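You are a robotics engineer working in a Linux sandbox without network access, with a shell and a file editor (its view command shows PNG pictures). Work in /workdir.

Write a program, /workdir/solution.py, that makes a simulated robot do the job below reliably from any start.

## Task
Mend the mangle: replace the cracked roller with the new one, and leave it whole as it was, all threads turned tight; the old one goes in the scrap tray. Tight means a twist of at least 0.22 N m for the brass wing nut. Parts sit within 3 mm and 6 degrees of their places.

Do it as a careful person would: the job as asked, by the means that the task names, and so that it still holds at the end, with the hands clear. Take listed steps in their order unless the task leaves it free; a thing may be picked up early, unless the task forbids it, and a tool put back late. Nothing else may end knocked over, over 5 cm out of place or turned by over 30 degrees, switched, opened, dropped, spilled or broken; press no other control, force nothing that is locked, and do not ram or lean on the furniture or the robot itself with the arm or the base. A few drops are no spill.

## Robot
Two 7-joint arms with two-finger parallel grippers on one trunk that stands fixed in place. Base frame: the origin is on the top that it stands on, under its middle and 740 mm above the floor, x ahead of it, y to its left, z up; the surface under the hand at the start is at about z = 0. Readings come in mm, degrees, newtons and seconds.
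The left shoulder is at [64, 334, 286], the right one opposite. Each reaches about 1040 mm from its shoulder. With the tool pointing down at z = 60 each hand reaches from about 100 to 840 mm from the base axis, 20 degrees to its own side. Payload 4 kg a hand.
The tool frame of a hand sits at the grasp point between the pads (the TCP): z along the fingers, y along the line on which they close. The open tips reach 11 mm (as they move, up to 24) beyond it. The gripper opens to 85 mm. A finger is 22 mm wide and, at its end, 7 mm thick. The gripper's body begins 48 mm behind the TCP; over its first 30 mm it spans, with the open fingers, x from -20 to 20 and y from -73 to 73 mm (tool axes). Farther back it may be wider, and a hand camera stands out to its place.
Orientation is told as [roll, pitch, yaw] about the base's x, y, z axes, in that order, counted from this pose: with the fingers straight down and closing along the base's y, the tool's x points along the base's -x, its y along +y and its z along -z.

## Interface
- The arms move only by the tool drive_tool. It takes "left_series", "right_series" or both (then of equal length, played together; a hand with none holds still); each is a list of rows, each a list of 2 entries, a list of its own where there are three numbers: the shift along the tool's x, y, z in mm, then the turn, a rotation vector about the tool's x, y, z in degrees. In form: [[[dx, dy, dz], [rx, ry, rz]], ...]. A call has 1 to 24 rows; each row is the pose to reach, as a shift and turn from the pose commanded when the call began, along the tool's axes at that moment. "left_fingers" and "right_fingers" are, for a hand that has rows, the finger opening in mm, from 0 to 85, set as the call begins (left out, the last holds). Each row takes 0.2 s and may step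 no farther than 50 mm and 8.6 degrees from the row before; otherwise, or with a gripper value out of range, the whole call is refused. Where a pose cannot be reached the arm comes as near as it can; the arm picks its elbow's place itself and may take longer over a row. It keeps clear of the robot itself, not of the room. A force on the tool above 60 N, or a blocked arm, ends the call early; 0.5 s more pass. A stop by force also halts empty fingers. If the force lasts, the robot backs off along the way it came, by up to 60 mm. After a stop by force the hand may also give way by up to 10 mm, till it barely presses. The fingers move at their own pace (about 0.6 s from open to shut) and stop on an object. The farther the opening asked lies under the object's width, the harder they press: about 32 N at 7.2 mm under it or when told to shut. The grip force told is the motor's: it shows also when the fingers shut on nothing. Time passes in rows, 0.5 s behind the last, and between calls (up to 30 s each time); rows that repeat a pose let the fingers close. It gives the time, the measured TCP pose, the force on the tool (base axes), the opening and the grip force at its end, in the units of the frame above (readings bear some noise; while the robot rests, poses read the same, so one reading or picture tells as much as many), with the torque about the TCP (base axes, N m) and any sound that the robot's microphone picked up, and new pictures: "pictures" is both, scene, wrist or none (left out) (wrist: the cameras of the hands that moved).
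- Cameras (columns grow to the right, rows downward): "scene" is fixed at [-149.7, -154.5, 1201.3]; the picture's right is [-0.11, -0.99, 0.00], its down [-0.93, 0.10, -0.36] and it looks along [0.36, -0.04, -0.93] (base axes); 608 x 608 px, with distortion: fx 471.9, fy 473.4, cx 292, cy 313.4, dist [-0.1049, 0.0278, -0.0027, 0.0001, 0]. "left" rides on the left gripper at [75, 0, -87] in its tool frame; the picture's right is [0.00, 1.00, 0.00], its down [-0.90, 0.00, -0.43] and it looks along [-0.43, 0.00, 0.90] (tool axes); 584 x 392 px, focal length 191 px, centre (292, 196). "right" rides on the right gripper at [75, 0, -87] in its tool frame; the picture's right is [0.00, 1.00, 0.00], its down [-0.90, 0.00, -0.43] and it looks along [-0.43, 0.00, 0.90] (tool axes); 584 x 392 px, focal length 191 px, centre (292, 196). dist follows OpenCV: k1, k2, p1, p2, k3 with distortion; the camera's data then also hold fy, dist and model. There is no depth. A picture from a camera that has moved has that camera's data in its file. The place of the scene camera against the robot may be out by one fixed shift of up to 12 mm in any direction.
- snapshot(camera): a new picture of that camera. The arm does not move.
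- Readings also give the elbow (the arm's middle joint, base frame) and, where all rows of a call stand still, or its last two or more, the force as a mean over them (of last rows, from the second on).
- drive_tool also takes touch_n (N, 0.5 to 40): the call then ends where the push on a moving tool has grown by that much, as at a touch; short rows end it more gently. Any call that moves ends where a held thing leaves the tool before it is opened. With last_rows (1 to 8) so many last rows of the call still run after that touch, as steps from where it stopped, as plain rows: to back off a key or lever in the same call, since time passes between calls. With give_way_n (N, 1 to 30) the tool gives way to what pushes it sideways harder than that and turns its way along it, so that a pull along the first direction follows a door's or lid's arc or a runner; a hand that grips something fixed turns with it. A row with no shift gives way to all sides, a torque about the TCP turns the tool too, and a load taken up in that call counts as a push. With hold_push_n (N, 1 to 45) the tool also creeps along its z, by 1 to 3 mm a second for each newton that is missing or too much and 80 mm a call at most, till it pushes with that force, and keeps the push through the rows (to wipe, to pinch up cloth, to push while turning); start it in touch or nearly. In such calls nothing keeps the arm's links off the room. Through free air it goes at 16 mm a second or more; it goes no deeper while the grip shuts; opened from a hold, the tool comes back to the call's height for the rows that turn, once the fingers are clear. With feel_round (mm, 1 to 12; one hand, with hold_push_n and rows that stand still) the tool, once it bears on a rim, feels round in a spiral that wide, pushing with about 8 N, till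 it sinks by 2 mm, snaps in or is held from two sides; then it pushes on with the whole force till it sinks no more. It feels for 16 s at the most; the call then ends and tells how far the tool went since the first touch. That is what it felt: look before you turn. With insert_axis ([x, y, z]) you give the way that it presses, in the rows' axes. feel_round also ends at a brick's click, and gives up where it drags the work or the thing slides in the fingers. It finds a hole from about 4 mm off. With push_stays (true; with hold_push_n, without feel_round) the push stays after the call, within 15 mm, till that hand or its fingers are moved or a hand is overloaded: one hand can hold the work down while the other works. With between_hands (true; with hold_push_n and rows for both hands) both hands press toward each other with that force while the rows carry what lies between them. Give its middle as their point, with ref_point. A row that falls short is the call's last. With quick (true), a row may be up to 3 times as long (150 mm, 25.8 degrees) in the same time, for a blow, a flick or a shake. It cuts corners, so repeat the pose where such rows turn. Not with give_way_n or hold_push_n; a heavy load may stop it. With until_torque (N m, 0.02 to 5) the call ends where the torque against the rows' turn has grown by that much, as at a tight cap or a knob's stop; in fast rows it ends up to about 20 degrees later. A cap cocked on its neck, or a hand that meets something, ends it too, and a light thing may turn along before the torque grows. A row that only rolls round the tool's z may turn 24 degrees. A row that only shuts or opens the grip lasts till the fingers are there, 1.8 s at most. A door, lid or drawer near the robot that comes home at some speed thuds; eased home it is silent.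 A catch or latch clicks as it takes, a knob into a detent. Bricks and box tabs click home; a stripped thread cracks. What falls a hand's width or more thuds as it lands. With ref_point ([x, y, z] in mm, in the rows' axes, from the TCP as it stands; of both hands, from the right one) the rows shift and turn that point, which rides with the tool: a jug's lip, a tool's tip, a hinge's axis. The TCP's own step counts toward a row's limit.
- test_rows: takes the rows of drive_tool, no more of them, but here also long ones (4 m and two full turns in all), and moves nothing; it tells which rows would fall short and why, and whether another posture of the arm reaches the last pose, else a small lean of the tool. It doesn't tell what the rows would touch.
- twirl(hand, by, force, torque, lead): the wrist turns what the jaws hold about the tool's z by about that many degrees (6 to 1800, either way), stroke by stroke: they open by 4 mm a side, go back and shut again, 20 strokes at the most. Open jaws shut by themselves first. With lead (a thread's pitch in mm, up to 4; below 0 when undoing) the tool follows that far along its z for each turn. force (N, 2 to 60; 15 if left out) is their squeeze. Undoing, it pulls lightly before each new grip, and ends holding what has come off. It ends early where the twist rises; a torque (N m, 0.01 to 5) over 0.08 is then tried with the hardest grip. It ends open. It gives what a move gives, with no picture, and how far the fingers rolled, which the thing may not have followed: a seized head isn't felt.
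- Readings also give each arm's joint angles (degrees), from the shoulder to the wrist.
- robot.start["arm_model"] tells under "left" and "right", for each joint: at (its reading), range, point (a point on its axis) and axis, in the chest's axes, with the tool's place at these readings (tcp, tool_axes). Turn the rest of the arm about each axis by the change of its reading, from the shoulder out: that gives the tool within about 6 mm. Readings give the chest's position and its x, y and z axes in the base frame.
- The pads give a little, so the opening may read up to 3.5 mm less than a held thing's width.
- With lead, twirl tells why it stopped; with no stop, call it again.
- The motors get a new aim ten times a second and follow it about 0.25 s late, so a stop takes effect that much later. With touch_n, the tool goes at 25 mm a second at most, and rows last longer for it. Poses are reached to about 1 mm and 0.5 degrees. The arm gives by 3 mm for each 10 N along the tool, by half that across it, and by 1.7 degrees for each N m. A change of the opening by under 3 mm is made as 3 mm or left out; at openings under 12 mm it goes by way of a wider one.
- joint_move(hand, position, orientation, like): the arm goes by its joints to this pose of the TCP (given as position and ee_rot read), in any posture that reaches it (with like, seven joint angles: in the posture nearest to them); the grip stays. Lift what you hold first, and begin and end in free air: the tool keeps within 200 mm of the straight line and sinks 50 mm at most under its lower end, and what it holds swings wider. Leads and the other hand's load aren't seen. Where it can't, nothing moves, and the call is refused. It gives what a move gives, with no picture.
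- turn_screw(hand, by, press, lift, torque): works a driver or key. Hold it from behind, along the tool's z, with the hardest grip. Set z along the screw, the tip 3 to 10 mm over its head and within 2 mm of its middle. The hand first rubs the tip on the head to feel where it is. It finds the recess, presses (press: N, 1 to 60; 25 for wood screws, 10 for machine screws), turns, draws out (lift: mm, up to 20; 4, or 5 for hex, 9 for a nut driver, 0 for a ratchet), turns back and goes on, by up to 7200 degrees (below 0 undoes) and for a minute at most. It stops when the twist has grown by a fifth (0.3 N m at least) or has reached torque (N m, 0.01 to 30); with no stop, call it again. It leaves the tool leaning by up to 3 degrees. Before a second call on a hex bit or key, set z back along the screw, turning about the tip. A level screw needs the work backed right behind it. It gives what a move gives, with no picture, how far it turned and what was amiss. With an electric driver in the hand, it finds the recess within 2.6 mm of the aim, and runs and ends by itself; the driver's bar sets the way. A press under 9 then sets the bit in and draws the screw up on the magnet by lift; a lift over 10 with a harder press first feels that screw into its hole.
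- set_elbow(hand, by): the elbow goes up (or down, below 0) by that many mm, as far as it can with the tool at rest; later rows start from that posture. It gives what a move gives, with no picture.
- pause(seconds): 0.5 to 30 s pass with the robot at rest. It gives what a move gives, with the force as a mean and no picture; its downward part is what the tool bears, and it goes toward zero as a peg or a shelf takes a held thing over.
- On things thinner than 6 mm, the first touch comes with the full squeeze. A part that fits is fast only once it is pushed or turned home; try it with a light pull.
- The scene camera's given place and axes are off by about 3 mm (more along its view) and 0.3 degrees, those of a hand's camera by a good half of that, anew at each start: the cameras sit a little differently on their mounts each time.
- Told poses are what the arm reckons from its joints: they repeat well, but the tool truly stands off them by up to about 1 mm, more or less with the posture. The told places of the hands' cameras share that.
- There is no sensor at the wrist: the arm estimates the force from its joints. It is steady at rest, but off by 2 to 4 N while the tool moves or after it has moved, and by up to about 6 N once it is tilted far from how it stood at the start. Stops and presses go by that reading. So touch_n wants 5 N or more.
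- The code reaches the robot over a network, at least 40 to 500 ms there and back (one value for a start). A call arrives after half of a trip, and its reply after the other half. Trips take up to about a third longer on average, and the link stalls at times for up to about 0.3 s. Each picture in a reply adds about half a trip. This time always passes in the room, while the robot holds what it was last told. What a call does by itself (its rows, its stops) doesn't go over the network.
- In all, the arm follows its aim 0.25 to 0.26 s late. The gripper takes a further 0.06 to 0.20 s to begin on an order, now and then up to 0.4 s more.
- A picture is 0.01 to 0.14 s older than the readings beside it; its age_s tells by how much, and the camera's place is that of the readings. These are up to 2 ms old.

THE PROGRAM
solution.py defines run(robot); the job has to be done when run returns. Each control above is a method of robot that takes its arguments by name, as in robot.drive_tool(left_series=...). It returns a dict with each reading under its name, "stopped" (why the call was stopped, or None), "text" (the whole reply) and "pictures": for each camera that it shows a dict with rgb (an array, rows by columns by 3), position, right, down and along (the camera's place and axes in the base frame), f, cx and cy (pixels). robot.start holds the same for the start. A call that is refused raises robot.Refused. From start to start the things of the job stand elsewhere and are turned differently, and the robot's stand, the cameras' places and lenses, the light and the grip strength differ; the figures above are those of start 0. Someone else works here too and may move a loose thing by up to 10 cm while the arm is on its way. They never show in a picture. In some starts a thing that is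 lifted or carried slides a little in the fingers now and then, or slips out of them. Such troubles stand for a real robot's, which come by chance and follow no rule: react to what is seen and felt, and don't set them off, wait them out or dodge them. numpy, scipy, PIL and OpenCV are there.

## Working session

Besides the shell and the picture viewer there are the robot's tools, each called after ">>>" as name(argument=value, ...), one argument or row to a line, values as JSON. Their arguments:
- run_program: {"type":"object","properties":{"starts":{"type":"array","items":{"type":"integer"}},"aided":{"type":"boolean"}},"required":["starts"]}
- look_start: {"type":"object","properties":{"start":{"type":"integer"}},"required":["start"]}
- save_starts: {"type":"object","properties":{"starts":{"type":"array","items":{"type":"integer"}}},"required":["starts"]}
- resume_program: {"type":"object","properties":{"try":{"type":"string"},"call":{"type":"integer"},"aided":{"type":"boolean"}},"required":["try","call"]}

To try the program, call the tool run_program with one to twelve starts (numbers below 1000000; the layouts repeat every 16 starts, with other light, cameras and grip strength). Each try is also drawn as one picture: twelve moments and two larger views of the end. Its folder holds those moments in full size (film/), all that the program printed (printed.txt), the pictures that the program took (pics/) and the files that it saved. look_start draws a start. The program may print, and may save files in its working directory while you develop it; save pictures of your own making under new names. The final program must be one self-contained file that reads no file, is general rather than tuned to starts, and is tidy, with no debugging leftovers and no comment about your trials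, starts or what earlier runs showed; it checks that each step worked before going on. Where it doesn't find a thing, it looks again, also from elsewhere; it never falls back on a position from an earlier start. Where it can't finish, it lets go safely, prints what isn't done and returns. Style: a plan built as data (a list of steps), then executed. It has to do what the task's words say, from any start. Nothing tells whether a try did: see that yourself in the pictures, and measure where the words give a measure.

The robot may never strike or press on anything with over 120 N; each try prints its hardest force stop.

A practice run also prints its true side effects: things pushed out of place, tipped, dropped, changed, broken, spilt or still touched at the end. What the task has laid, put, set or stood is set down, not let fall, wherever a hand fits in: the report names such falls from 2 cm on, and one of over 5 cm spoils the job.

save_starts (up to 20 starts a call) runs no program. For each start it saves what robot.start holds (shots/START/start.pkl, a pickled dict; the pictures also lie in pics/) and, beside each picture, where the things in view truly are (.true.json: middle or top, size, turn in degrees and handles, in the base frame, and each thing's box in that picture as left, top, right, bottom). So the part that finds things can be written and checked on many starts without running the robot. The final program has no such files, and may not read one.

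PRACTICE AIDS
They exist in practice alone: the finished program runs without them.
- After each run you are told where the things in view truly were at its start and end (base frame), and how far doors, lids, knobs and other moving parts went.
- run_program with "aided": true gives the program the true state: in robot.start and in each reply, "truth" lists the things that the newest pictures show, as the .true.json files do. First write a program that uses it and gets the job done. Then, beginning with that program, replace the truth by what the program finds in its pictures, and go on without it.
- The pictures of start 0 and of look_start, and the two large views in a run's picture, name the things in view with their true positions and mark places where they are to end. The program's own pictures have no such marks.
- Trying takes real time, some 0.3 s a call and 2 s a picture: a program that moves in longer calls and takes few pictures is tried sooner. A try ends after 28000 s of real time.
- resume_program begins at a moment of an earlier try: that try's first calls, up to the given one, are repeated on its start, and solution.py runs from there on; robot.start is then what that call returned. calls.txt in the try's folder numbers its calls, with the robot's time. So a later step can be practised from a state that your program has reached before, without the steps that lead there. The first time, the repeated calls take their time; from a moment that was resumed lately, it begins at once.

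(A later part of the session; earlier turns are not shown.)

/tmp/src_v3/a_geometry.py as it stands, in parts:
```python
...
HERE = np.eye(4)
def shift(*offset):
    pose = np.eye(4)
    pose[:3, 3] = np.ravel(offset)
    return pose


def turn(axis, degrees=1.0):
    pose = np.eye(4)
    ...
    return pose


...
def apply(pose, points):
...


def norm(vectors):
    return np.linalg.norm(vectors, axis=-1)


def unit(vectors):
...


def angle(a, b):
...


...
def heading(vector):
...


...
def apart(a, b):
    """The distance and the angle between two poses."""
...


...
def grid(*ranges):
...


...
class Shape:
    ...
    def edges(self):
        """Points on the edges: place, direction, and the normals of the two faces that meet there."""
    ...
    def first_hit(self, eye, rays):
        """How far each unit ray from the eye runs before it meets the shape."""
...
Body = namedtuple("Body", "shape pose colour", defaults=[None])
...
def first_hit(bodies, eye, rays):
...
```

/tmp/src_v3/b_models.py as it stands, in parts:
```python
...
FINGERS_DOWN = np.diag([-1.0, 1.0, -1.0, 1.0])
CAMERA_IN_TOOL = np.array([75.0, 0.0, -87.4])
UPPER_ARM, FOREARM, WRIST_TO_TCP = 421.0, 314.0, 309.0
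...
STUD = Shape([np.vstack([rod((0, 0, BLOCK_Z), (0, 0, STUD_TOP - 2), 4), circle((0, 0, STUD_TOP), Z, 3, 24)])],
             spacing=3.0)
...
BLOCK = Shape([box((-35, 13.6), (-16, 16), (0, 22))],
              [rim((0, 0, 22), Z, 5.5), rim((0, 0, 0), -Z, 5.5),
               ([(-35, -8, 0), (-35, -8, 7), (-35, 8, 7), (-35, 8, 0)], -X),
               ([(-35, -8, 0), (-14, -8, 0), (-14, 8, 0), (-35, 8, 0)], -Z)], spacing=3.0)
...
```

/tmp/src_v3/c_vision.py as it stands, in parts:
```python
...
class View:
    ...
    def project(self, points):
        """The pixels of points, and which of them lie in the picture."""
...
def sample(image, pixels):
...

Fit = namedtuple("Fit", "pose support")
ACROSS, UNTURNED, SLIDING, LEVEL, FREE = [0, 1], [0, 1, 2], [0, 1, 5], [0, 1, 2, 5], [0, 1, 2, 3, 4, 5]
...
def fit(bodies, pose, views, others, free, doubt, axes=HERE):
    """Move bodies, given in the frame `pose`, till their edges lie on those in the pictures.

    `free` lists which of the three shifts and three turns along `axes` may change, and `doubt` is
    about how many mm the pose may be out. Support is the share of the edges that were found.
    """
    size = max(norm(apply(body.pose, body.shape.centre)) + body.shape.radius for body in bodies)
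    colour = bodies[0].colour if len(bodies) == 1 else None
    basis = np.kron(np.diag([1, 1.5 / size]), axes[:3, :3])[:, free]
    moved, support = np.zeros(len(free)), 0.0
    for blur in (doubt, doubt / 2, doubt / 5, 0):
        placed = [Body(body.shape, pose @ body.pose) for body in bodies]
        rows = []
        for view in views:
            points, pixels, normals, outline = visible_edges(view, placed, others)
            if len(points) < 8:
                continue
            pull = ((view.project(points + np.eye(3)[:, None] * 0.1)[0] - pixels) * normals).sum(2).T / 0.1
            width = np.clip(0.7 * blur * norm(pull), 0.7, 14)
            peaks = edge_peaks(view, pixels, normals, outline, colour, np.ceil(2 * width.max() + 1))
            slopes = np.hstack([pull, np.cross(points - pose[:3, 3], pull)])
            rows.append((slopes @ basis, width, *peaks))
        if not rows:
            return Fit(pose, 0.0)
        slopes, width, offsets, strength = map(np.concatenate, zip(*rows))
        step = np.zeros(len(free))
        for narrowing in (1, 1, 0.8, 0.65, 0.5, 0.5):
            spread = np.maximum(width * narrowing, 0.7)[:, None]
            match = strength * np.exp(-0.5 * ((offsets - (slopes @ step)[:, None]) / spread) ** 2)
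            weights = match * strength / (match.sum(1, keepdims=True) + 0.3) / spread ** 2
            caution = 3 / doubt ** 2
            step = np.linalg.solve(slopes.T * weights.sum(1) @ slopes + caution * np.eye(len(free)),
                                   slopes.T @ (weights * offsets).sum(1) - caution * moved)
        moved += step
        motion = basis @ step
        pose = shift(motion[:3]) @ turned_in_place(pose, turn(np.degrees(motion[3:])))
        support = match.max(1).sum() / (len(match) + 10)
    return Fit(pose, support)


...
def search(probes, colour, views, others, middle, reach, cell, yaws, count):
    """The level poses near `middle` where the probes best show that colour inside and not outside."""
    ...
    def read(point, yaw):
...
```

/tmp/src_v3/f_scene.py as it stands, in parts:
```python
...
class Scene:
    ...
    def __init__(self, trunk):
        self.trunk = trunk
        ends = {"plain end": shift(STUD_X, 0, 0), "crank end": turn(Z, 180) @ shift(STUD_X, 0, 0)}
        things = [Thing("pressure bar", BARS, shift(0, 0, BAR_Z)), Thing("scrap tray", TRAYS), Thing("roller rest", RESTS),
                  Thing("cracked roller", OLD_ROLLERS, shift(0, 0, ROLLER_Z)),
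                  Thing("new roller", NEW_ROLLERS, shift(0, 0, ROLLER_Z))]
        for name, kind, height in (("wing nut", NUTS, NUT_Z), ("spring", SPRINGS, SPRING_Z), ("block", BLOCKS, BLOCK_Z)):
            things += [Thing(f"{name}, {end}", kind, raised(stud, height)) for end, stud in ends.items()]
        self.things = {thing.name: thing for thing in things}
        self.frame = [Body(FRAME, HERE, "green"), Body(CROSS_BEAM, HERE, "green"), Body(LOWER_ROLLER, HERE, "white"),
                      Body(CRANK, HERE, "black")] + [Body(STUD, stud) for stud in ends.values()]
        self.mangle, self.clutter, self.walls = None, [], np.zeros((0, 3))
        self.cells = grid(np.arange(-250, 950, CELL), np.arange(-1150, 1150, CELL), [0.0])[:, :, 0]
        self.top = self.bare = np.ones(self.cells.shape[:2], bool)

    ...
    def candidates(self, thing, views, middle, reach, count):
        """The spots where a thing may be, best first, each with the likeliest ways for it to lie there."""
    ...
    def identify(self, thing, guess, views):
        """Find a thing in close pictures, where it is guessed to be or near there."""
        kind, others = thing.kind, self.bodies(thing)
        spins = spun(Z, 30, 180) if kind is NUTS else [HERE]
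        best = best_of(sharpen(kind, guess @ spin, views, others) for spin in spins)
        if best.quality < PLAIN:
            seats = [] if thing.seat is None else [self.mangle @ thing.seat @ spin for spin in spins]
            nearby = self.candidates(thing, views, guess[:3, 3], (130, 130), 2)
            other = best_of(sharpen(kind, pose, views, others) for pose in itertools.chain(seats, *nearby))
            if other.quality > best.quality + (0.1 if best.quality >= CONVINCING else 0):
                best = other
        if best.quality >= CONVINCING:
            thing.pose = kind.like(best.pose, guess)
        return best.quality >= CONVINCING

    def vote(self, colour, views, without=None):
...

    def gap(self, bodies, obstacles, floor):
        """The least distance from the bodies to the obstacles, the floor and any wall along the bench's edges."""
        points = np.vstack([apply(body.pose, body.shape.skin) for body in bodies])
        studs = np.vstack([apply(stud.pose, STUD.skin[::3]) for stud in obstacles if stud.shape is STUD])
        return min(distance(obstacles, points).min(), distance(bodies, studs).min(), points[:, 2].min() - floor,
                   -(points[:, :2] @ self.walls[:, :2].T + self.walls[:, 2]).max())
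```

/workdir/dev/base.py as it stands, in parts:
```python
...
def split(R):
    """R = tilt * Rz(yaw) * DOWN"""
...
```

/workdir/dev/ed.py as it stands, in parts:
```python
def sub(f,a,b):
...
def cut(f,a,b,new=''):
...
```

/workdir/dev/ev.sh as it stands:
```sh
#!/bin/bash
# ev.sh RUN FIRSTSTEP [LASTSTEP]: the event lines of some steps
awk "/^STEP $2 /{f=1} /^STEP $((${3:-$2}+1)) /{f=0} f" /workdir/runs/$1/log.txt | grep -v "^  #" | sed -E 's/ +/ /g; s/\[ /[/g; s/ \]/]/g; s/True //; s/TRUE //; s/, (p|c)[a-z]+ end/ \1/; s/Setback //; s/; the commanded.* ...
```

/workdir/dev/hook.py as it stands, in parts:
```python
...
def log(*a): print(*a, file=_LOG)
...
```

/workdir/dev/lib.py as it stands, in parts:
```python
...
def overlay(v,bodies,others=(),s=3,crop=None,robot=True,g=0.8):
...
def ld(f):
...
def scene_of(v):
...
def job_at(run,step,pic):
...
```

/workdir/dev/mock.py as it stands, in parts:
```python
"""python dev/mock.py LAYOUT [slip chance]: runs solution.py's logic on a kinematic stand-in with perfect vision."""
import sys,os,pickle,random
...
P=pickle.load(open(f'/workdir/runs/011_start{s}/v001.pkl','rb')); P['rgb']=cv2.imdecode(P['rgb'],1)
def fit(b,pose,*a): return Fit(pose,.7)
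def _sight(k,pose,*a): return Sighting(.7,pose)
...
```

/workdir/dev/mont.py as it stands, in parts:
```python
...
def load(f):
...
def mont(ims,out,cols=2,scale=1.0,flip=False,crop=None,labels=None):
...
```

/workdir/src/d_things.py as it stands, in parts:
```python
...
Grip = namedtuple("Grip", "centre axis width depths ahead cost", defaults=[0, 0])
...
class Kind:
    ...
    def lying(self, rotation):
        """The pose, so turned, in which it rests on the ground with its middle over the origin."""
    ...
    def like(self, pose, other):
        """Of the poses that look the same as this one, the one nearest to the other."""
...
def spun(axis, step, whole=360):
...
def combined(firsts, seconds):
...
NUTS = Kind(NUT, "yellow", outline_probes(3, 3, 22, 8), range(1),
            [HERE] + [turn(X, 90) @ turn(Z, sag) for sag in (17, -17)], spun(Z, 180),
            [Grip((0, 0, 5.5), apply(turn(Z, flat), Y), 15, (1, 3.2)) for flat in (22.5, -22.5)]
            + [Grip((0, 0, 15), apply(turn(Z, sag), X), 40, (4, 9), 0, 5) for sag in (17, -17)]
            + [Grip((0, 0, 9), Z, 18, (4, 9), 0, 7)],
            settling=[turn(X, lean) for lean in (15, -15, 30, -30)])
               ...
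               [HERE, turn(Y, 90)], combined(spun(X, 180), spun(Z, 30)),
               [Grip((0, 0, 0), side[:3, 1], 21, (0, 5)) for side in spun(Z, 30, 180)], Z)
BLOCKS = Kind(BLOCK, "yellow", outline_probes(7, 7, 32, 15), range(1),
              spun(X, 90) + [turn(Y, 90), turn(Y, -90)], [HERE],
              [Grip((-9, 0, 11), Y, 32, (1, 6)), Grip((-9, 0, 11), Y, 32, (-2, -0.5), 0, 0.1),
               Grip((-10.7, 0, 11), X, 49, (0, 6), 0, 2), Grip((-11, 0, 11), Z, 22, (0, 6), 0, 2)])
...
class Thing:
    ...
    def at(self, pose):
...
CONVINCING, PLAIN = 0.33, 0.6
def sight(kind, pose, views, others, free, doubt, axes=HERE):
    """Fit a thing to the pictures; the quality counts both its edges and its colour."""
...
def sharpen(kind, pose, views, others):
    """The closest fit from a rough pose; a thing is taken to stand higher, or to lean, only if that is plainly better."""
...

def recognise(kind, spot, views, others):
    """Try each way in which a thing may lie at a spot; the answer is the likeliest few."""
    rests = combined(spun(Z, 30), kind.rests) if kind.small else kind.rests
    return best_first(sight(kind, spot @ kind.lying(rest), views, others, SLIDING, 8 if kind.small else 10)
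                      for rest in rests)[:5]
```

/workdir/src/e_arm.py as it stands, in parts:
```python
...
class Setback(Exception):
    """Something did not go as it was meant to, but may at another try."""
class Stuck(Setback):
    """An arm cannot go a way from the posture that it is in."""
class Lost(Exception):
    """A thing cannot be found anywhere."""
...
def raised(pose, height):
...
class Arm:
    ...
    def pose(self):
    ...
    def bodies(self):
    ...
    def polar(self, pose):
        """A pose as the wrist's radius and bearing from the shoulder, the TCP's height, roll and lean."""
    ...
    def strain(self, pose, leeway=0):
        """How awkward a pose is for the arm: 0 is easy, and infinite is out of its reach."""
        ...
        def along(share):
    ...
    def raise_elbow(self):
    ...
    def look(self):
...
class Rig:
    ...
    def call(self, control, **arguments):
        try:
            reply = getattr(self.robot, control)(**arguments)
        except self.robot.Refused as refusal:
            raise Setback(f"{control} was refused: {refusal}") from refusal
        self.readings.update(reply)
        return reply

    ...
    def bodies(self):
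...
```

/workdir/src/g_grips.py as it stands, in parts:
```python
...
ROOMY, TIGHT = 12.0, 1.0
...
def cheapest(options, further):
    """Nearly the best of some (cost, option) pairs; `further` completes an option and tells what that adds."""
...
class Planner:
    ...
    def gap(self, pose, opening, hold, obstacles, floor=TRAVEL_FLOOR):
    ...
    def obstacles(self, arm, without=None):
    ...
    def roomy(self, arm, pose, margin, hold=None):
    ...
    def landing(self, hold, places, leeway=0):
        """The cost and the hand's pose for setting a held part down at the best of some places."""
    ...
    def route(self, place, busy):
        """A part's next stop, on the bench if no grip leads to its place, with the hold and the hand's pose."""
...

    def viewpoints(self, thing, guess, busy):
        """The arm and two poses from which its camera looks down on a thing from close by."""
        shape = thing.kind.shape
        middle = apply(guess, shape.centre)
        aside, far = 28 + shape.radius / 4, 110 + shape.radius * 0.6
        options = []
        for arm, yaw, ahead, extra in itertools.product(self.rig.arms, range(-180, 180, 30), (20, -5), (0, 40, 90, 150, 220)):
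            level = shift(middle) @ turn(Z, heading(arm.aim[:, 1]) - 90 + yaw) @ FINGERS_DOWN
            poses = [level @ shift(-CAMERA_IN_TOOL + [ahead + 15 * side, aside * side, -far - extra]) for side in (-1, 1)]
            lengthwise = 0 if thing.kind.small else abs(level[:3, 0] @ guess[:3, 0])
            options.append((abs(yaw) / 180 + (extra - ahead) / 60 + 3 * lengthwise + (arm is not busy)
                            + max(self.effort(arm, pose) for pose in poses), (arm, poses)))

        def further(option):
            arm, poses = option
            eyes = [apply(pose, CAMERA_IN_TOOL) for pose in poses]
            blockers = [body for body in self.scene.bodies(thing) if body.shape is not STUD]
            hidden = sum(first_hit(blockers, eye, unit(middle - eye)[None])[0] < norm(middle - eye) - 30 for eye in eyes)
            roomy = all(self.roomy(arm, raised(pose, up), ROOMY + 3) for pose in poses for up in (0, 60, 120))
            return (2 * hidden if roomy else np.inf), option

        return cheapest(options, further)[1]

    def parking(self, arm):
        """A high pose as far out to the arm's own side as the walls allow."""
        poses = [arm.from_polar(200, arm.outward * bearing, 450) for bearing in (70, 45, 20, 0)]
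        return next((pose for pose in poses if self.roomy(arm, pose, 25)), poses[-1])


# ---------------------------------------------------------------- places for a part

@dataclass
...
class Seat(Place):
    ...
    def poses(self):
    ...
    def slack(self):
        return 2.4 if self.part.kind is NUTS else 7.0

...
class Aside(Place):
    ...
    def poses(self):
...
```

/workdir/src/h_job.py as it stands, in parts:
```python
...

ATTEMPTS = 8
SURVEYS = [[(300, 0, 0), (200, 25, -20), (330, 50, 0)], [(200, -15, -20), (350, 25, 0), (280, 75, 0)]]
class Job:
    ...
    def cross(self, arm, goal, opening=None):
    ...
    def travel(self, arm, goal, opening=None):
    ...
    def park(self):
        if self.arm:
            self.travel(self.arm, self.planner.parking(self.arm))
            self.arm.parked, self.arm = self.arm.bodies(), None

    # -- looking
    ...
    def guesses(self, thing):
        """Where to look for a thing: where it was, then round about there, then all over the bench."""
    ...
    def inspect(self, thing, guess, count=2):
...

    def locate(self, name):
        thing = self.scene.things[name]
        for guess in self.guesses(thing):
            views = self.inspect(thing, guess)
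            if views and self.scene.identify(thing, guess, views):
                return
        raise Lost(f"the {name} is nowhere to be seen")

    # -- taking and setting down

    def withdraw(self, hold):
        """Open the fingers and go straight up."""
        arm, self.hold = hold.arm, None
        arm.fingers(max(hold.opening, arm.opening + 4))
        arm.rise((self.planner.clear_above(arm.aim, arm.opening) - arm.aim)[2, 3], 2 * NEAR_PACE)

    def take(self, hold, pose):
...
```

View /workdir/dev/m.png

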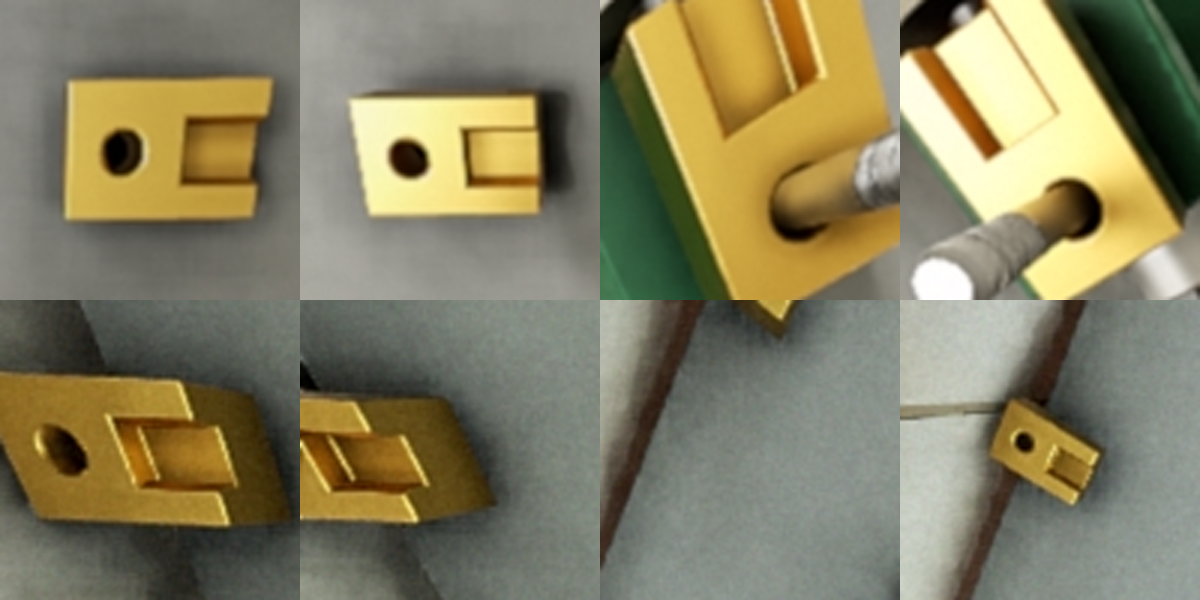

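```bash
cd /workdir && cat > /tmp/p2.py <<'EOF'
exec(open('/workdir/dev/lib.py').read())
ims=[]
for pair in ((54,55),(67,68),(48,51),(46,47)):
    V=[ld(f'022_start30/v{i:03d}') for i in pair]; j=job_at('022_start30',9,f'v{pair[0]:03d}'); S=j.scene; t=S.things['block, crank end']; O=S.bodies(t)
    T=shift(596,-451,0)@turn(Z,-2)@BLOCKS.lying(turn(X,180))
    f=fit([Body(BLOCK,HERE,'yellow')],T,V,O,SLIDING,4); s=sight(BLOCKS,T,V,O,SLIDING,4); sh=sharpen(BLOCKS,T,V,O)
    print(pair,[v.eye.round() for v in V],f'support {f.support:.2f} q {s.quality:.2f} sharp {sh.quality:.2f}',apply(f.pose,BLOCK.centre))
    C=S.candidates(t,V,T[:3,3],(130,130),2)
    for P in C: print('  ',[(apply(p,BLOCK.centre).round().tolist(),round(angle(p[:3,2],Z)),round(sharpen(BLOCKS,p,V,O).quality,2)) for p in P[:3]])
    if pair[0]>50: ims+=[overlay(v,[t.at(f.pose)],O,4,36) for v in V]
print(S.walls)
mont(ims,'/workdir/dev/m.png',4,1.0)
EOF
python /tmp/p2.py
```

```text
(54, 55) [array([ 296., -333.,  297.]), array([ 239., -386.,  297.])] support 0.00 q 0.00 sharp 0.00 [ 596. -451.   11.]
(67, 68) [array([ 268., -152.,  291.]), array([ 285., -229.,  292.])] support 0.00 q 0.00 sharp 0.00 [ 596. -451.   11.]
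   [([242.0, -141.0, 51.0], 180, np.float64(0.0)), ([242.0, -147.0, 56.0], 90, np.float64(0.0)), ([244.0, -145.0, 51.0], 0, np.float64(0.0))]
(48, 51) [array([ 514., -335.,  345.]), array([ 516., -532.,  343.])] support 0.49 q 0.49 sharp 0.54 [ 596.  -450.2   11. ]
   [([596.0, -450.0, 11.0], 180, np.float64(0.55)), ([596.0, -450.0, 11.0], 180, np.float64(0.55)), ([597.0, -450.0, 11.0], 0, np.float64(0.56))]
(46, 47) [array([ 427., -442.,  184.]), array([ 356., -473.,  184.])] support 0.64 q 0.64 sharp 0.64 [ 596.8  -449.86   11.  ]
   [([597.0, -450.0, 11.0], 180, np.float64(0.65)), ([597.0, -450.0, 11.0], 180, np.float64(0.64)), ([597.0, -450.0, 11.0], 180, np.float64(0.64))]
   [([584.0, -449.0, 24.0], 90, np.float64(0.41)), ([584.0, -449.0, 24.0], 90, np.float64(0.42)), ([584.0, -449.0, 24.0], 90, np.float64(0.42))]
[[  -0.      1.   -444.71]
 [   0.     -1.   -951.29]
 [   1.      0.   -596.89]]
```

View /workdir/dev/m.png

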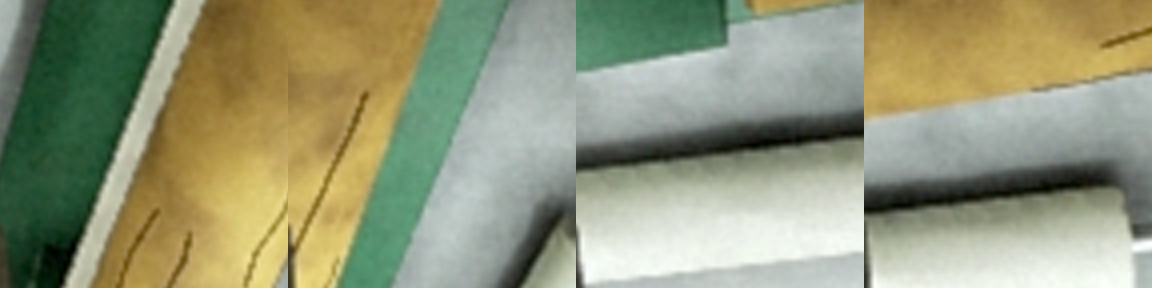

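```bash
cd /workdir && cat > /tmp/p3.py <<'EOF'
exec(open('/workdir/dev/lib.py').read())
j=job_at('022_start30',9,'v051'); S=j.scene; t=S.things['block, crank end']
print('viewpoint', j.planner.viewpoints(t,shift(596,-451,0)@turn(Z,-2)@BLOCKS.lying(turn(X,180)),j.arm))
EOF
python /tmp/p3.py; grep -E "^  #(40[0-9]|41[0-9]) " runs/022_start35/log.txt | grep -v test | cut -c1-175 | sed -E 's/ F\[.* g[0-9.]+//'; echo; grep -n -B14 -A6 "joint_move was refused" runs/022_start31/log.txt | cut -c1-330 | sed -E 's/ F\[.* g[0-9.]+//'; bash dev/ev.sh 022_start31 18
```

```text
viewpoint None
  #400 drive r cross<travel<inspect n5 t844.6 p[109.8,-620.1,124.1] r[-0.1,0.0,90.0] q[-24,35,81,131,-46,53,45] ez626 
  #401 PIC v054 right picture<look<inspect
  #402 drive r cross<travel<inspect n3 t847.4 p[109.8,-620.1,164.4] r[0.1,-0.2,90.1] q[-18,32,89,127,-38,59,39] ez641 
  #404 drive r cross<travel<inspect n24 t853.6 p[199.4,-104.6,164.1] r[0.2,0.3,-107.4] q[110,9,59,132,-11,44,30] ez700 
  #406 drive r cross<travel<inspect n3 t855.6 p[125.6,-117.9,164.0] r[0.1,0.2,-90.1] q[122,0,51,138,0,42,19] ez707 
  #407 drive r cross<travel<inspect n3 t857.2 p[125.6,-117.5,125.2] r[0.0,0.1,-90.2] q[119,10,54,142,-15,33,36] ez699 
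  #408 PIC v055 right picture<look<inspect
  #410 drive r cross<travel<inspect n5 t860.4 p[243.3,-88.0,124.9] r[-0.2,0.0,-90.1] q[91,21,49,129,-25,40,65] ez678 
  #411 PIC v056 right picture<look<inspect
  #413 drive r cross<travel<park n23 t868.3 p[128.0,-516.8,451.0] r[0.0,0.3,109.9] q[46,23,151,93,-12,106,33] ez671 
  #415 drive l cross<travel<take n18 t874.2 p[178.4,-49.2,72.5] r[-0.2,0.3,179.0] q[70,32,-4,114,4,34,-76] ez643 
  #416 drive l take<bring<skill n8 t876.8 p[178.0,-48.2,38.9] r[-0.1,0.2,179.0] q[70,36,-3,116,5,28,-76] ez625 
  #417 drive l fingers<shut<take n1 t878.9 p[178.1,-48.1,39.2] r[0.3,-0.1,179.0] q[70,36,-4,116,4,28,-76] ez626 
  #418 drive l take<bring<skill n12 t882.4 p[177.7,-47.9,91.6] r[0.3,-0.2,179.0] q[69,30,-5,114,3,37,-75] ez652 
  #419 drive l cross<travel<hover n6 t885.5 p[178.2,-47.8,191.9] r[0.3,-0.2,179.0] q[68,19,-6,106,2,54,-73] ez683 

392-  #341 drive r cross<travel<take n22 t573.8 p[248.0,-336.3,238.3] r[-0.1,0.0,101.9] q[-109,-46,-49,129,-33,86,-4] ez573 
393-  #342 test right cross<travel<take every row is in reach
394-  #343 drive r cross<travel<take n2 t575.0 p[245.5,-332.8,238.7] r[-0.1,0.1,90.4] q[-111,-50,-47,130,-34,89,-12] ez556 
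395-  #344 drive r cross<travel<take n4 t576.4 p[244.8,-333.1,182.4] r[-0.1,0.1,90.0] q[-116,-52,-54,138,-40,81,-8] ez543 
396-  #345 drive r take<bring<skill n6 t578.3 p[245.3,-333.3,160.1] r[-0.1,0.1,90.0] q[-118,-52,-58,141,-43,78,-6] ez539 
397-  #346 drive r fingers<shut<take n1 t579.8 p[245.3,-333.2,160.2] r[-0.1,0.1,90.0] q[-118,-52,-58,141,-43,78,-6] ez539 
398-  #347 drive r take<bring<skill n20 t584.5 p[245.3,-333.1,254.1] r[-0.1,0.1,90.0] q[-111,-49,-45,127,-32,92,-13] ez558 
399-PUT block, crank end Aside #347
400-  #348 test right cross<travel<hover every row is in reach
401-  #349 drive r cross<travel<hover n16 t588.8 p[409.6,-511.5,212.5] r[0.1,-0.1,90.0] q[-159,-51,-84,103,-51,87,-7] ez545 
402-  #350 drive r cross<travel<hover n7 t590.8 p[409.3,-511.7,92.1] r[0.1,0.0,90.0] q[-163,-61,-94,112,-64,76,1] ez484 
403-  #351 test right cross<unwind<travel every row is in reach
404-  #352 drive r cross<unwind<travel n9 t593.4 p[338.8,-474.9,398.1] r[0.2,0.1,152.7] q[-138,-25,-74,88,-24,98,35] ez665 
405-  #353 set_e r raise_elbow<unwind<unwind n0 t595.1 p[339.1,-475.0,397.6] r[0.0,0.0,152.6] q[-134,-9,-91,88,-9,92,15] ez700 
406:!! put: Setback joint_move was refused: it found no way there; nothing moved
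407-PUT block, crank end Aside #353
408-  #354 test right cross<travel<hover every row is in reach
409-  #355 drive r cross<travel<hover n9 t598.4 p[409.7,-511.8,92.5] r[-0.1,0.2,89.9] q[-166,-49,-110,113,-54,61,-8] ez559 
410-  #356 test right cross<unwind<travel every row is in reach
411-  #357 drive r cross<unwind<travel n9 t601.0 p[339.1,-476.1,398.0] r[-0.3,0.0,152.4] q[-134,-9,-91,88,-10,92,15] ez700 
412-  #358 set_e r raise_elbow<unwind<unwind n0 t602.5 p[339.2,-475.0,397.8] r[0.1,-0.1,152.4] q[-146,-4,-111,88,-3,90,7] ez705 
STEP 18 refit the wing nut c #584 t963.0 cpu68
ID wing nut c q0.56 max0.59 n17 [409.1 -351.1 0.9] yaw 119.8 tilt 3.1 
TAKE wing nut c right w15 [410. -350. 27.2] polar [360. -1.1 27.2 -36.6 -2.5 1.8] #590
PUT wing nut c Seat #595
HOLD q0.5 slid0.5 d[0.5 0.4 -1.4] r[-0. 0. -0.3] 
STUDS [-0.6 -0.6]
LOWER wing nut c high 2.4 off [1. 1.]
LOWER wing nut c high 2.4 off [1. 1.2]
!! put: it came to rest 2 mm too high
PUT wing nut c Aside #604
!! put: stopped in row 16 (right hand): the held thing left the tool
ID wing nut c q0.0 max0.56 n17 [471.2 -428.3 6.2] yaw 127.1 tilt 87.8 
TAKE wing nut c right w40 [483.1 -419.3 22.9] polar [428.4 -11.5 22.9 47.8 -0.6 -0.7] #614
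PUT wing nut c Aside #619
HOLD q0.6 slid0.63 d[-1.5 0.3 -0.1] r[0. -0. -1.6] 
LOWER wing nut c high 0.8 off [-0.1 -0.3]
ID wing nut c q0.6 max0.61 n6 [385.4 -444.3 0.5] yaw 30.7 tilt 3.2 
TAKE wing nut c right w15 [386.5 -444.9 26.8] polar [359.4 -20.1 26.8 -106.8 0.8 2.5] #637
PUT wing nut c Seat #642
HOLD q0.51 slid0.52 d[1.3 0.4 -1.5] r[0. 0. 0.1] 
STUDS [-0.2 -0.3]
LOWER wing nut c high 1.9 off [0.3 1.]
TIGHT [245.2 -341. 194.] T0.55 idle-0.04 w15.2 strokes 13
ID wing nut c q0.54 max0.54 n22 [244.6 -341.2 194.1] yaw -120.6 tilt 0.0 
```

```bash
cd /workdir; grep -E "^  #(359|360) " runs/022_start31/log.txt | cut -c1-200; grep -h "LOWER wing" runs/018_*/log.txt runs/022_*/log.txt -A3 | grep -B3 "drive . on<put" | grep LOWER | awk '{for(i=1;i<=NF;i++) if($i=="high") print $(i+1)}' | sort -n | tr '\n' ' '; echo; grep -E "^  #(59[89]|60[0-4]) " runs/022_start31/log.txt | cut -c1-250 | sed -E 's/ q\[[^]]*\]//'; cat > /tmp/p4.py <<'EOF'
exec(open('/workdir/dev/lib.py').read())
j=job_at('022_start35',12,'v056'); S=j.scene; t=S.things['new roller']; t.pose=shift(185.6,-48,27.5)@turn(Z,-0.8); P=Seat(S,t); pl=j.planner
d=pickle.load(open('/workdir/runs/022_start35/step12.pkl','rb'))
for a,Q in zip(j.rig.arms,d['parked']): a.parked=[b._replace(pose=p) for b,p in zip(a.parked,Q)]; print(a.side,[p[:3,3] for p in Q])
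stop,h,T=pl.route(P,j.arm); c,L=pl.landing(h,P.poses()); print(h.arm.side,c,h.arm.polar(L),h.arm.strain(L))
for z in (0,12,30,55,90,130,175): print(z,h.arm.strain(raised(L,z)),norm(apply(raised(L,z),-WRIST_TO_TCP*Z)-h.arm.shoulder),pl.gap(raised(L,z),h.opening,None,pl.obstacles(h.arm,t),-12))
v=ld('022_start35/v057'); r=v.rig.arms[1]; print([b.pose[:3,3] for b in r.parked]); j.rig.arms[1].parked=r.parked
print([round(pl.gap(raised(L,z),h.opening,None,pl.obstacles(h.arm,t),-12),1) for z in (0,12,30,55,90,130,175)])
EOF
python /tmp/p4.py
```

```text
  #359 joint r unwind<unwind<travel n0 t608.6 p[339.3,-474.3,397.8] r[0.1,0.1,152.8] F[-0.5,-0.3,-4.2] Tz-0.01 w31.9 g43.9 q[-52,1,-25,89,0,90,0] ez707 
  #360 test right cross<travel<hover every row is in reach
-1.1 -0.8 -0.2 -0.1 -0.0 0.0 0.1 0.2 0.3 0.3 0.4 0.5 0.5 0.6 0.6 0.7 0.7 0.7 0.8 0.8 0.8 0.9 0.9 0.9 0.9 0.9 0.9 1.0 1.0 1.0 1.0 1.0 1.1 1.1 1.1 1.1 1.1 1.1 1.2 1.2 1.2 1.2 1.2 1.3 1.3 1.6 1.6 1.7 1.7 1.8 1.9 
  #598 PIC v088 right picture<look<put
  #599 drive r cross<travel<hover n1 t987.3 p[244.4,-342.1,249.7] r[-0.1,0.4,-112.7] F[0.7,-0.3,-2.0] Tz-0.05 w14.8 g44.1 ez694 
  #600 drive r rise<lower<put n13 t990.6 p[244.6,-342.0,234.7] r[-0.2,0.4,-112.7] F[-0.6,0.7,-0.1] Tz0.11 w14.8 g43.5 ez697 
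  #601 drive r rise<lower<put n23 t993.0 p[244.9,-341.3,229.0] r[0.1,0.6,-112.7] F[0.2,0.3,0.8] Tz0.03 w14.8 g43.6 ez697 stopped in row 9 (right hand): the force on the tool changed by as much as was asked; the commanded pose n
  #602 drive r feel_round<put<bring n3 t997.6 p[244.9,-341.1,229.0] r[0.4,0.0,-112.9] F[-0.2,-0.1,1.4] Tz0.09 w14.8 g44.2 ez697 the right tool went since the first touch: [0.0, 0.2, -0.1] | stopped in row 3 (right hand): it san
  #603 drive r rise<lower<put n19 t999.1 p[244.9,-341.1,229.0] r[0.4,0.0,-112.9] F[-0.5,0.1,1.4] Tz0.07 w14.8 g44.3 ez697 stopped in row 5 (right hand): the force on the tool changed by as much as was asked; the commanded pose 
  #604 drive r rise<put<bring n5 t1000.8 p[245.1,-341.1,249.0] r[0.4,0.0,-112.9] F[1.4,0.7,-2.2] Tz-0.17 w14.8 g43.2 ez694 
left [array([ 60. , 330.1, 285.8]), array([-42. , 392. , 689.1]), array([260.7, 330.3, 450.3])]
right [array([  60. , -329.9,  285.8]), array([-100.9, -319. ,  674.9]), array([ 128.2, -517.9,  449.9])]
left 0.5627056843297878 [649.18 -73.44 137.   -16.34   0.    -0.  ] 0.5627056843297878
0 0.5627056843297878 668.6500934882341 28.808501250000006
12 0.5870999694611074 671.6261962742551 30.0
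30 0.6267626058635747 676.4650379153561 30.0
55 0.687829188981029 683.9151610556855 30.0
90 0.784605651594421 695.7218894945194 30.0
130 0.9105504826102361 711.0871588784488 30.0
175 inf 730.6079300978222 30.0
[array([  60. , -329.9,  285.8]), array([ 188.8, -220.8,  671.1]), array([ 128.5, -517.2,  450.7])]
[np.float64(1.6), np.float64(-0.6), np.float64(-5.4), np.float64(-10.0), np.float64(-16.4), np.float64(-20.7), np.float64(-33.3)]
```

```bash
cd /workdir && cat > /tmp/e3.py <<'EOF'
exec(open('/workdir/dev/ed.py').read())
V='src/c_vision.py'
sub(V,'Fit = namedtuple("Fit", "pose support")','Fit = namedtuple("Fit", "pose support edges")')
sub(V,'return Fit(pose, 0.0)','return Fit(pose, 0.0, 0)')
sub(V,'''        support = match.max(1).sum() / (len(match) + 10)
    return Fit(pose, support)''','''    return Fit(pose, match.max(1).sum() / (len(match) + 10), len(match) + 10)''')
sub(V,'moved, support = np.zeros(len(free)), 0.0','moved = np.zeros(len(free))')
sub('dev/mock.py','Fit(pose,.7)','Fit(pose,.7,100)')
sub('src/e_arm.py','raise Setback(f"{control} was refused','raise Stuck(f"{control} was refused')
sub('src/g_grips.py','return 2.4 if self.part.kind is NUTS','return 3.1 if self.part.kind is NUTS')
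sub('src/h_job.py','''            self.travel(self.arm, self.planner.parking(self.arm))
''','''            self.travel(self.arm, self.planner.parking(self.arm))
            self.arm.raise_elbow()
''')
EOF
python /tmp/e3.py; cat > dev/flips.py <<'EOF'
exec(open('/workdir/dev/lib.py').read())
import re
def ev(T,V,O):
    f=fit([Body(BLOCK,HERE,'yellow')],T,V,O,SLIDING,1); return (f.support-0.25)*f.edges
for run in sys.argv[1:]:
    L=open(f'/workdir/runs/{run}/log.txt').read().split('\n'); pics=[]; print(run)
    for i,l in enumerate(L):
        if m:=re.search(r'PIC (v\d+)',l): pics.append(m[1])
        if m:=re.match(r'ID (block, \w+ end) True',l):
            nxt=f'v{int(pics[-1][1:])+1:03d}'
            if not os.path.exists(f'/workdir/runs/{run}/{nxt}.pkl'): continue
            S=scene_of(ld(f'{run}/{nxt}')); t=S.things[m[1]]; O=S.bodies(t); V=[ld(f'{run}/{p}') for p in pics[-2:]]
            if t.pose[2,3]>60 and run[-2:]!='35': continue
            e=np.array([ev(t.pose@shift(BLOCK.centre)@f@shift(-BLOCK.centre),V,O) for f in (HERE,turn(X,180),turn(Y,180),turn(Z,180))])
            print('  ',pics[-2],t.pose[:3,3].round(),round(angle(t.pose[:3,2],Z)),round(e[0]),(e-e[0])[1:].round(1))
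EOF
python dev/flips.py 022_start35 022_start39 022_start37 022_start12 018_start17 018_start24
```

```text
022_start35
   v039 [ 245. -158.  126.] 0 66 [ -5.4 -20.5 -13.9]
   v042 [180. 156.   0.] 0 65 [ -8.8 -35.6 -26.1]
   v044 [ 385. -501.    0.] 0 -40 [-7.8 -7.1 -1.9]
   v046 [ 406. -529.   17.] 94 51 [ 0.2 -2.1 -1.9]
   v063 [ 380. -548.   16.] 90 40 [-2.7 -2.  -0.7]
   v066 [ 520. -438.   16.] 90 52 [3.1 3.9 2.4]
   v069 [ 421. -426.   20.] 174 69 [ -8.8 -25.7 -34.3]
   v072 [  26. -849.    0.] 0 -49 [-10.9  -6.8   0.8]
   v074 [  -6. -863.   16.] 90 63 [-0.5 -0.4 -2.5]
   v077 [ 440. -425.    0.] 0 59 [ 10.9 -27.1 -17.4]
   v080 [ 246. -442.  131.] 0 67 [  7.  -24.4 -17.3]
   v083 [ 248. -440.  130.] 8 55 [  6.2 -19.1 -12.1]
022_start39
   v042 [ 371. -238.    0.] 0 58 [ -8.5 -35.8 -26.1]
   v049 [ 362. -518.   -1.] 7 72 [ -8.5 -32.2 -22.8]
   v063 [ 362. -518.   -1.] 7 68 [ -9.6 -34.2 -25. ]
   v068 [ 371. -238.    0.] 0 58 [ -9.3 -35.  -25.4]
022_start37
   v042 [ 99. 151.   0.] 0 66 [ -9.2 -36.3 -29.5]
   v047 [ 361. -615.    0.] 0 79 [ -7.  -36.5 -27.2]
   v061 [ 360. -615.    0.] 0 50 [ -9.1 -34.9 -26.3]
   v063 [ 436. -584.    0.] 0 87 [ -7.9 -34.1 -28.3]
   v068 [ 99. 151.   0.] 0 60 [ -9.1 -36.7 -26.7]
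022_start12
   v042 [100. 151.   0.] 0 70 [ -9.8 -37.7 -29. ]
   v047 [ 421. -631.    0.] 0 68 [ -8.8 -37.1 -27.9]
   v061 [ 421. -631.    0.] 0 89 [ -7.5 -35.3 -26.6]
   v066 [ 99. 152.   0.] 0 69 [ -6.2 -38.3 -28.4]
018_start17
   v044 [   0. -150.    0.] 0 43 [ -9.4 -34.8 -26.2]
   v049 [ 259. -690.    0.] 0 76 [ -8.6 -35.1 -26. ]
   v069 [ 260. -690.    0.] 0 70 [ -7.8 -34.8 -25.7]
   v074 [   0. -150.    0.] 0 43 [ -9.4 -35.  -25.9]
018_start24
   v042 [ 382. -310.    0.] 0 77 [ -7.9 -37.1 -27.3]
   v047 [ 390. -481.    0.] 0 80 [ -9.8 -37.8 -29. ]
   v061 [ 390. -481.    0.] 0 72 [ -8.8 -36.9 -28.7]
   v066 [ 382. -310.    0.] 0 91 [ -9.2 -37.  -27.4]
```

```bash
cd /workdir && cat > /tmp/p5.py <<'EOF'
exec(open('/workdir/dev/lib.py').read())
ims=[]
for f in ('022_start30/v051','022_start30/v048','022_start30/v047'):
    v=ld(f); G=grid(np.arange(660,540,-0.4),np.arange(-390,-510,-0.4),[0.0])[:,:,0]
    im=sample(v.rgb,v.project(G)[0]).copy()
    for x in (580,600,620,640): im[int((660-x)/.4),:25]=(255,0,255)
    ims.append(im)
mont(ims,'/workdir/dev/m.png',3,1.0)
for r in sorted(glob.glob('/workdir/runs/022_*')):
    d=pickle.load(open(r+'/step3.pkl','rb')); W=d['walls']; print(r[-2:],-(W[:,:2]@d['mangle'][:2,3]+W[:,2]).round(),end='; ')
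EOF
python /tmp/p5.py
```

```text
12 [696. 700. 356.]; 27 [696. 696. 352.]; 30 [696. 700. 352.]; 31 [696. 700. 356.]; 32 [696. 700. 352.]; 33 [700. 700. 356.]; 34 [696. 696. 360.]; 35 [696. 700. 356.]; 36 [696. 700. 352.]; 37 [696. 696. 352.]; 38 [696. 696. 356.]; 39 [696. 700. 356.]; 
```

View /workdir/dev/m.png

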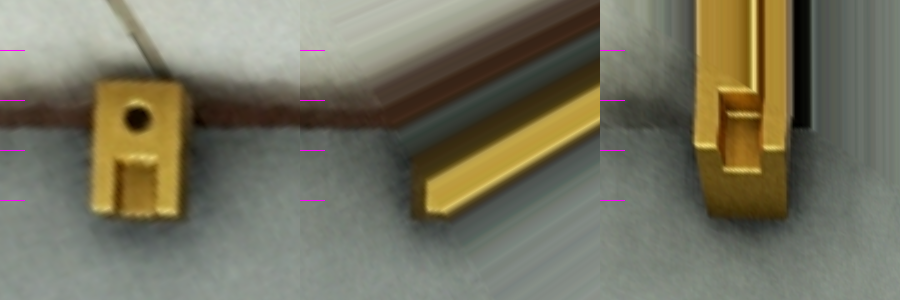

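```bash
cd /workdir && cat > /tmp/e4.py <<'EOF'
exec(open('/workdir/dev/ed.py').read())
T='src/d_things.py'; S='src/f_scene.py'; G='src/g_grips.py'; J='src/h_job.py'
sub(T,'''def recognise(kind, spot''','''def right_way_round(pose, guess, views, others):
    """Of the four poses in which a block has the same outline, the one that best explains its bore and groove."""
    def evidence(flipped):
        fitted = fit([Body(BLOCK, HERE, BLOCKS.colour)], flipped, views, others, SLIDING, 1)
        return (fitted.support - 0.25) * fitted.edges + 1.5 * (apart(flipped, guess)[1] < 45)

    flips = combined(spun(X, 180), spun(Z, 180))
    return max((pose @ shift(BLOCK.centre) @ flip @ shift(-BLOCK.centre) for flip in flips), key=evidence)


def recognise(kind, spot''')
sub(T,'''for side in spun(Z, 30, 180)], Z)''','''for side in spun(Z, 30, 180)]
               + [Grip((0, 0, 0), Z, 30, (4, 8), 0, 6)], Z)''')
sub(S,'''        if best.quality >= CONVINCING:
            thing.pose = kind.like(best.pose, guess)
        return best.quality >= CONVINCING
''','''        if best.quality < CONVINCING:
            return False
        thing.pose = right_way_round(best.pose, guess, views, others) if kind is BLOCKS else kind.like(best.pose, guess)
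        self.overhang = np.maximum(self.overhang, self.beyond_edges(apply(thing.pose, kind.shape.corners))).clip(0, 30)
        return True
''')
sub(S,'''        self.mangle, self.clutter, self.walls = None, [], np.zeros((0, 3))
''','''        self.mangle, self.clutter = None, []
        self.walls, self.overhang = np.zeros((0, 3)), 0.0
''')
sub(S,'''    def gap(self, bodies''','''    def beyond_edges(self, points):
        """How far points reach past each edge of the bench that a wall may stand along."""
        return (points[:, :2] @ self.walls[:, :2].T + self.walls[:, 2]).max(0)

    def gap(self, bodies''')
sub(S,'''the floor and any wall along the bench's edges."""''','''the floor and the nearest that a wall can be."""''')
sub(S,'''-(points[:, :2] @ self.walls[:, :2].T + self.walls[:, 2]).max())''','''(self.overhang - self.beyond_edges(points)).min())''')
cut(G,'    def viewpoints(','    def parking(','''    def viewpoints(self, thing, guess, busy):
        """The arm and two poses from which its camera looks down on a thing from close by.

        They lie apart along a long thing, and far apart along the bore of a block that has toppled.
        """
        kind, blockers = thing.kind, [body for body in self.scene.bodies(thing) if body.shape is not STUD]
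        middle, far = apply(guess, kind.shape.centre), 110 + kind.shape.radius * 0.6
        aside, line = 28 + kind.shape.radius / 4, guess[:3, 0] * (not kind.small)
        if kind is BLOCKS and abs(guess[2, 2]) < 0.5:
            aside, line = 110, guess[:3, 2]
        options = []
        for arm, yaw, lean in itertools.product(self.rig.arms, range(-180, 180, 30), (0, 25)):
            facing = shift(middle) @ turn(Z, heading(arm.aim[:, 1]) - 90 + yaw) @ FINGERS_DOWN @ turn(Y, lean)
            cost = abs(yaw) / 180 + lean / 12 + 3 * norm(np.cross(facing[:3, 1], line)) + (arm is not busy)
            for ahead, extra in itertools.product((20, -5), (0, 40, 90, 150, 220)):
                eyes = [[ahead + 15 * side, aside * side, -far - extra] for side in (-1, 1)]
                options.append((cost + (extra - ahead) / 60, (arm, [facing @ shift(eye - CAMERA_IN_TOOL) for eye in eyes])))

        def further(option):
            arm, poses = option
            effort = max(self.effort(arm, pose) for pose in poses)
            above = (raised(pose, up) for pose in poses for up in (0, 60, 120))
            if np.isinf(effort) or not all(self.roomy(arm, pose, ROOMY + 3) for pose in above):
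                return np.inf, option
            eyes = [apply(pose, CAMERA_IN_TOOL) for pose in poses]
            hidden = sum(first_hit(blockers, eye, unit(middle - eye)[None])[0] < norm(middle - eye) - 30 for eye in eyes)
            return effort + 2 * hidden, option

        return cheapest(options, further)[1]

''')
cut(J,'    def locate(','    # -- taking','''    def confirm(self, thing, guess, looks=3):
        """Whether a thing is found from close by; if it lies otherwise than guessed, it gets another look."""
        views = self.inspect(thing, guess)
        if not views or not self.scene.identify(thing, guess, views):
            return False
        as_guessed = apart(thing.pose, guess)[0] < 40 and angle(thing.pose[:3, 2], guess[:3, 2]) < 45
        return as_guessed or looks == 1 or self.confirm(thing, thing.pose, looks - 1)

    def locate(self, name):
        thing = self.scene.things[name]
        if not any(self.confirm(thing, guess) for guess in self.guesses(thing)):
            raise Lost(f"the {name} is nowhere to be seen")

''')
sub(J,'ATTEMPTS = 8','ATTEMPTS = 12')
EOF
python /tmp/e4.py; cat dev/fuzz.py; grep -n "facing = lying" -B3 -A3 src/g_grips.py
```

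```text
"""python dev/fuzz.py SEED N [name]: plans the recovery of randomly fallen parts."""
import sys; sys.path.insert(0,'/workdir/dev')
from t_plan import *
def plan_to(S,pl,part,P,busy,n=4):
    out=[]
    for _ in range(n):
        vp=pl.viewpoints(part,part.pose,busy)
        if not vp: return out+['NOVIEW']
        try: stop,h,T=pl.route(P(S,part),vp[0])
        except Setback: return out+['NOGRIP']
        a=busy=h.arm; cost,L=pl.landing(h,stop.poses())
        a.aim=pl.clear_above(T,h.width,h); G=pl.clear_above(L,h.width,h)
        try: pl.way(a,G,h.width,h)
        except Setback: return out+['NOWAY']
        out.append(f"{a.side[0]}{h.width}:{angle(T[:3,2],-Z):.0f}>{angle(L[:3,2],-Z):.0f}")
        part.pose=L@h.inside; a.aim=G
        if isinstance(stop,Aside) and part.kind.settling and 5<angle(part.pose[:3,2],Z)<60: part.pose=shift(*part.pose[:2,3],0)@turn(Z,heading(part.pose[:,0]))@part.kind.lying(HERE)
        if isinstance(stop,P): return out
    return out+['LOOP']
def states(s):
    f=f'/tmp/states{s}.pkl'
    if not os.path.exists(f):
        rig,S,pl=setup(s); L=[]
        for st in PLAN[:-2]:
            if st.skill is Job.bring:
                n,P=st.arguments
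                if P is not Aside: L.append((n,P.__name__,{k:t.pose for k,t in S.things.items()}))
                plan_to(S,pl,S.things[n],P,None)
        pickle.dump(L,open(f,'wb'))
    return pickle.load(open(f,'rb'))
def case(i,key=''):
    rng=np.random.default_rng(i); s=int(rng.choice([0,1,2,3,4,5,7,8,9,11,14,15])); L=[x for x in states(s) if key in x[0]]; n,P,poses=L[rng.integers(len(L))]
    rig,S,pl=setup(s)
    for k,p in poses.items(): S.things[k].pose=p
    part=S.things[n]; a,b=part.pose[:3,3],(S.mangle@part.seat)[:3,3]; moved=rng.random()<.4
    for _ in range(2000):
        if moved: c=a+rng.uniform(40,100)*turn(Z,rng.uniform(0,360))[:3,0]; r=0; R=turn(Z,heading(part.pose[:,0])+rng.uniform(-30,30))
        else: c=a+(b-a)*rng.random()+rng.normal(0,50,3); r=rng.integers(len(part.kind.rests)); R=turn(Z,rng.uniform(0,360))@part.kind.rests[r]
        T=shift(c[0],c[1],0)@part.kind.lying(R); pts=apply(T,part.kind.shape.skin)
        if distance(S.bodies(part)+S.trunk,pts).min()>(8 if moved else 1) and S.lookup(S.top,pts).all(): break
    else: return None
    part.pose=T; return s,S,pl,part,globals()[P],moved,r
if __name__=='__main__':
    bad=0; N=int(sys.argv[2])
    for i in range(int(sys.argv[1]),int(sys.argv[1])+N):
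        c=case(i,sys.argv[3] if len(sys.argv)>3 else '')
        if not c: continue
        s,S,pl,part,P,moved,r=c; T=part.pose; t=time.time(); o=plan_to(S,pl,part,P,None); bad+=o[-1].isupper()
        if o[-1].isupper() or len(o)>2 or time.time()-t>40 or len(sys.argv)>4: print(i,f'L{s}',part.name[:7],'moved' if moved else f'rest{r}',(inverse(S.mangle)@T)[:2,3].round(),T[:2,3].round(),round(heading(T[:,0])),*o,f'{time.time()-t:.0f}s',flush=True)
    print('bad',bad,'of',N)
102-            if depth < grip.depths[0]:
103-                continue
104-            pose = tips @ shift(0, 0, depth - fingertip(grip.width))
105:            facing = lying if kind.round_about is None else lying @ turn(swing(Y, grip.axis))
106-            for arm in self.rig.arms:
107-                cost = grip.cost + self.effort(arm, pose)
108-                for spare, penalty in ((20, 0), (9, 0.8)):
```

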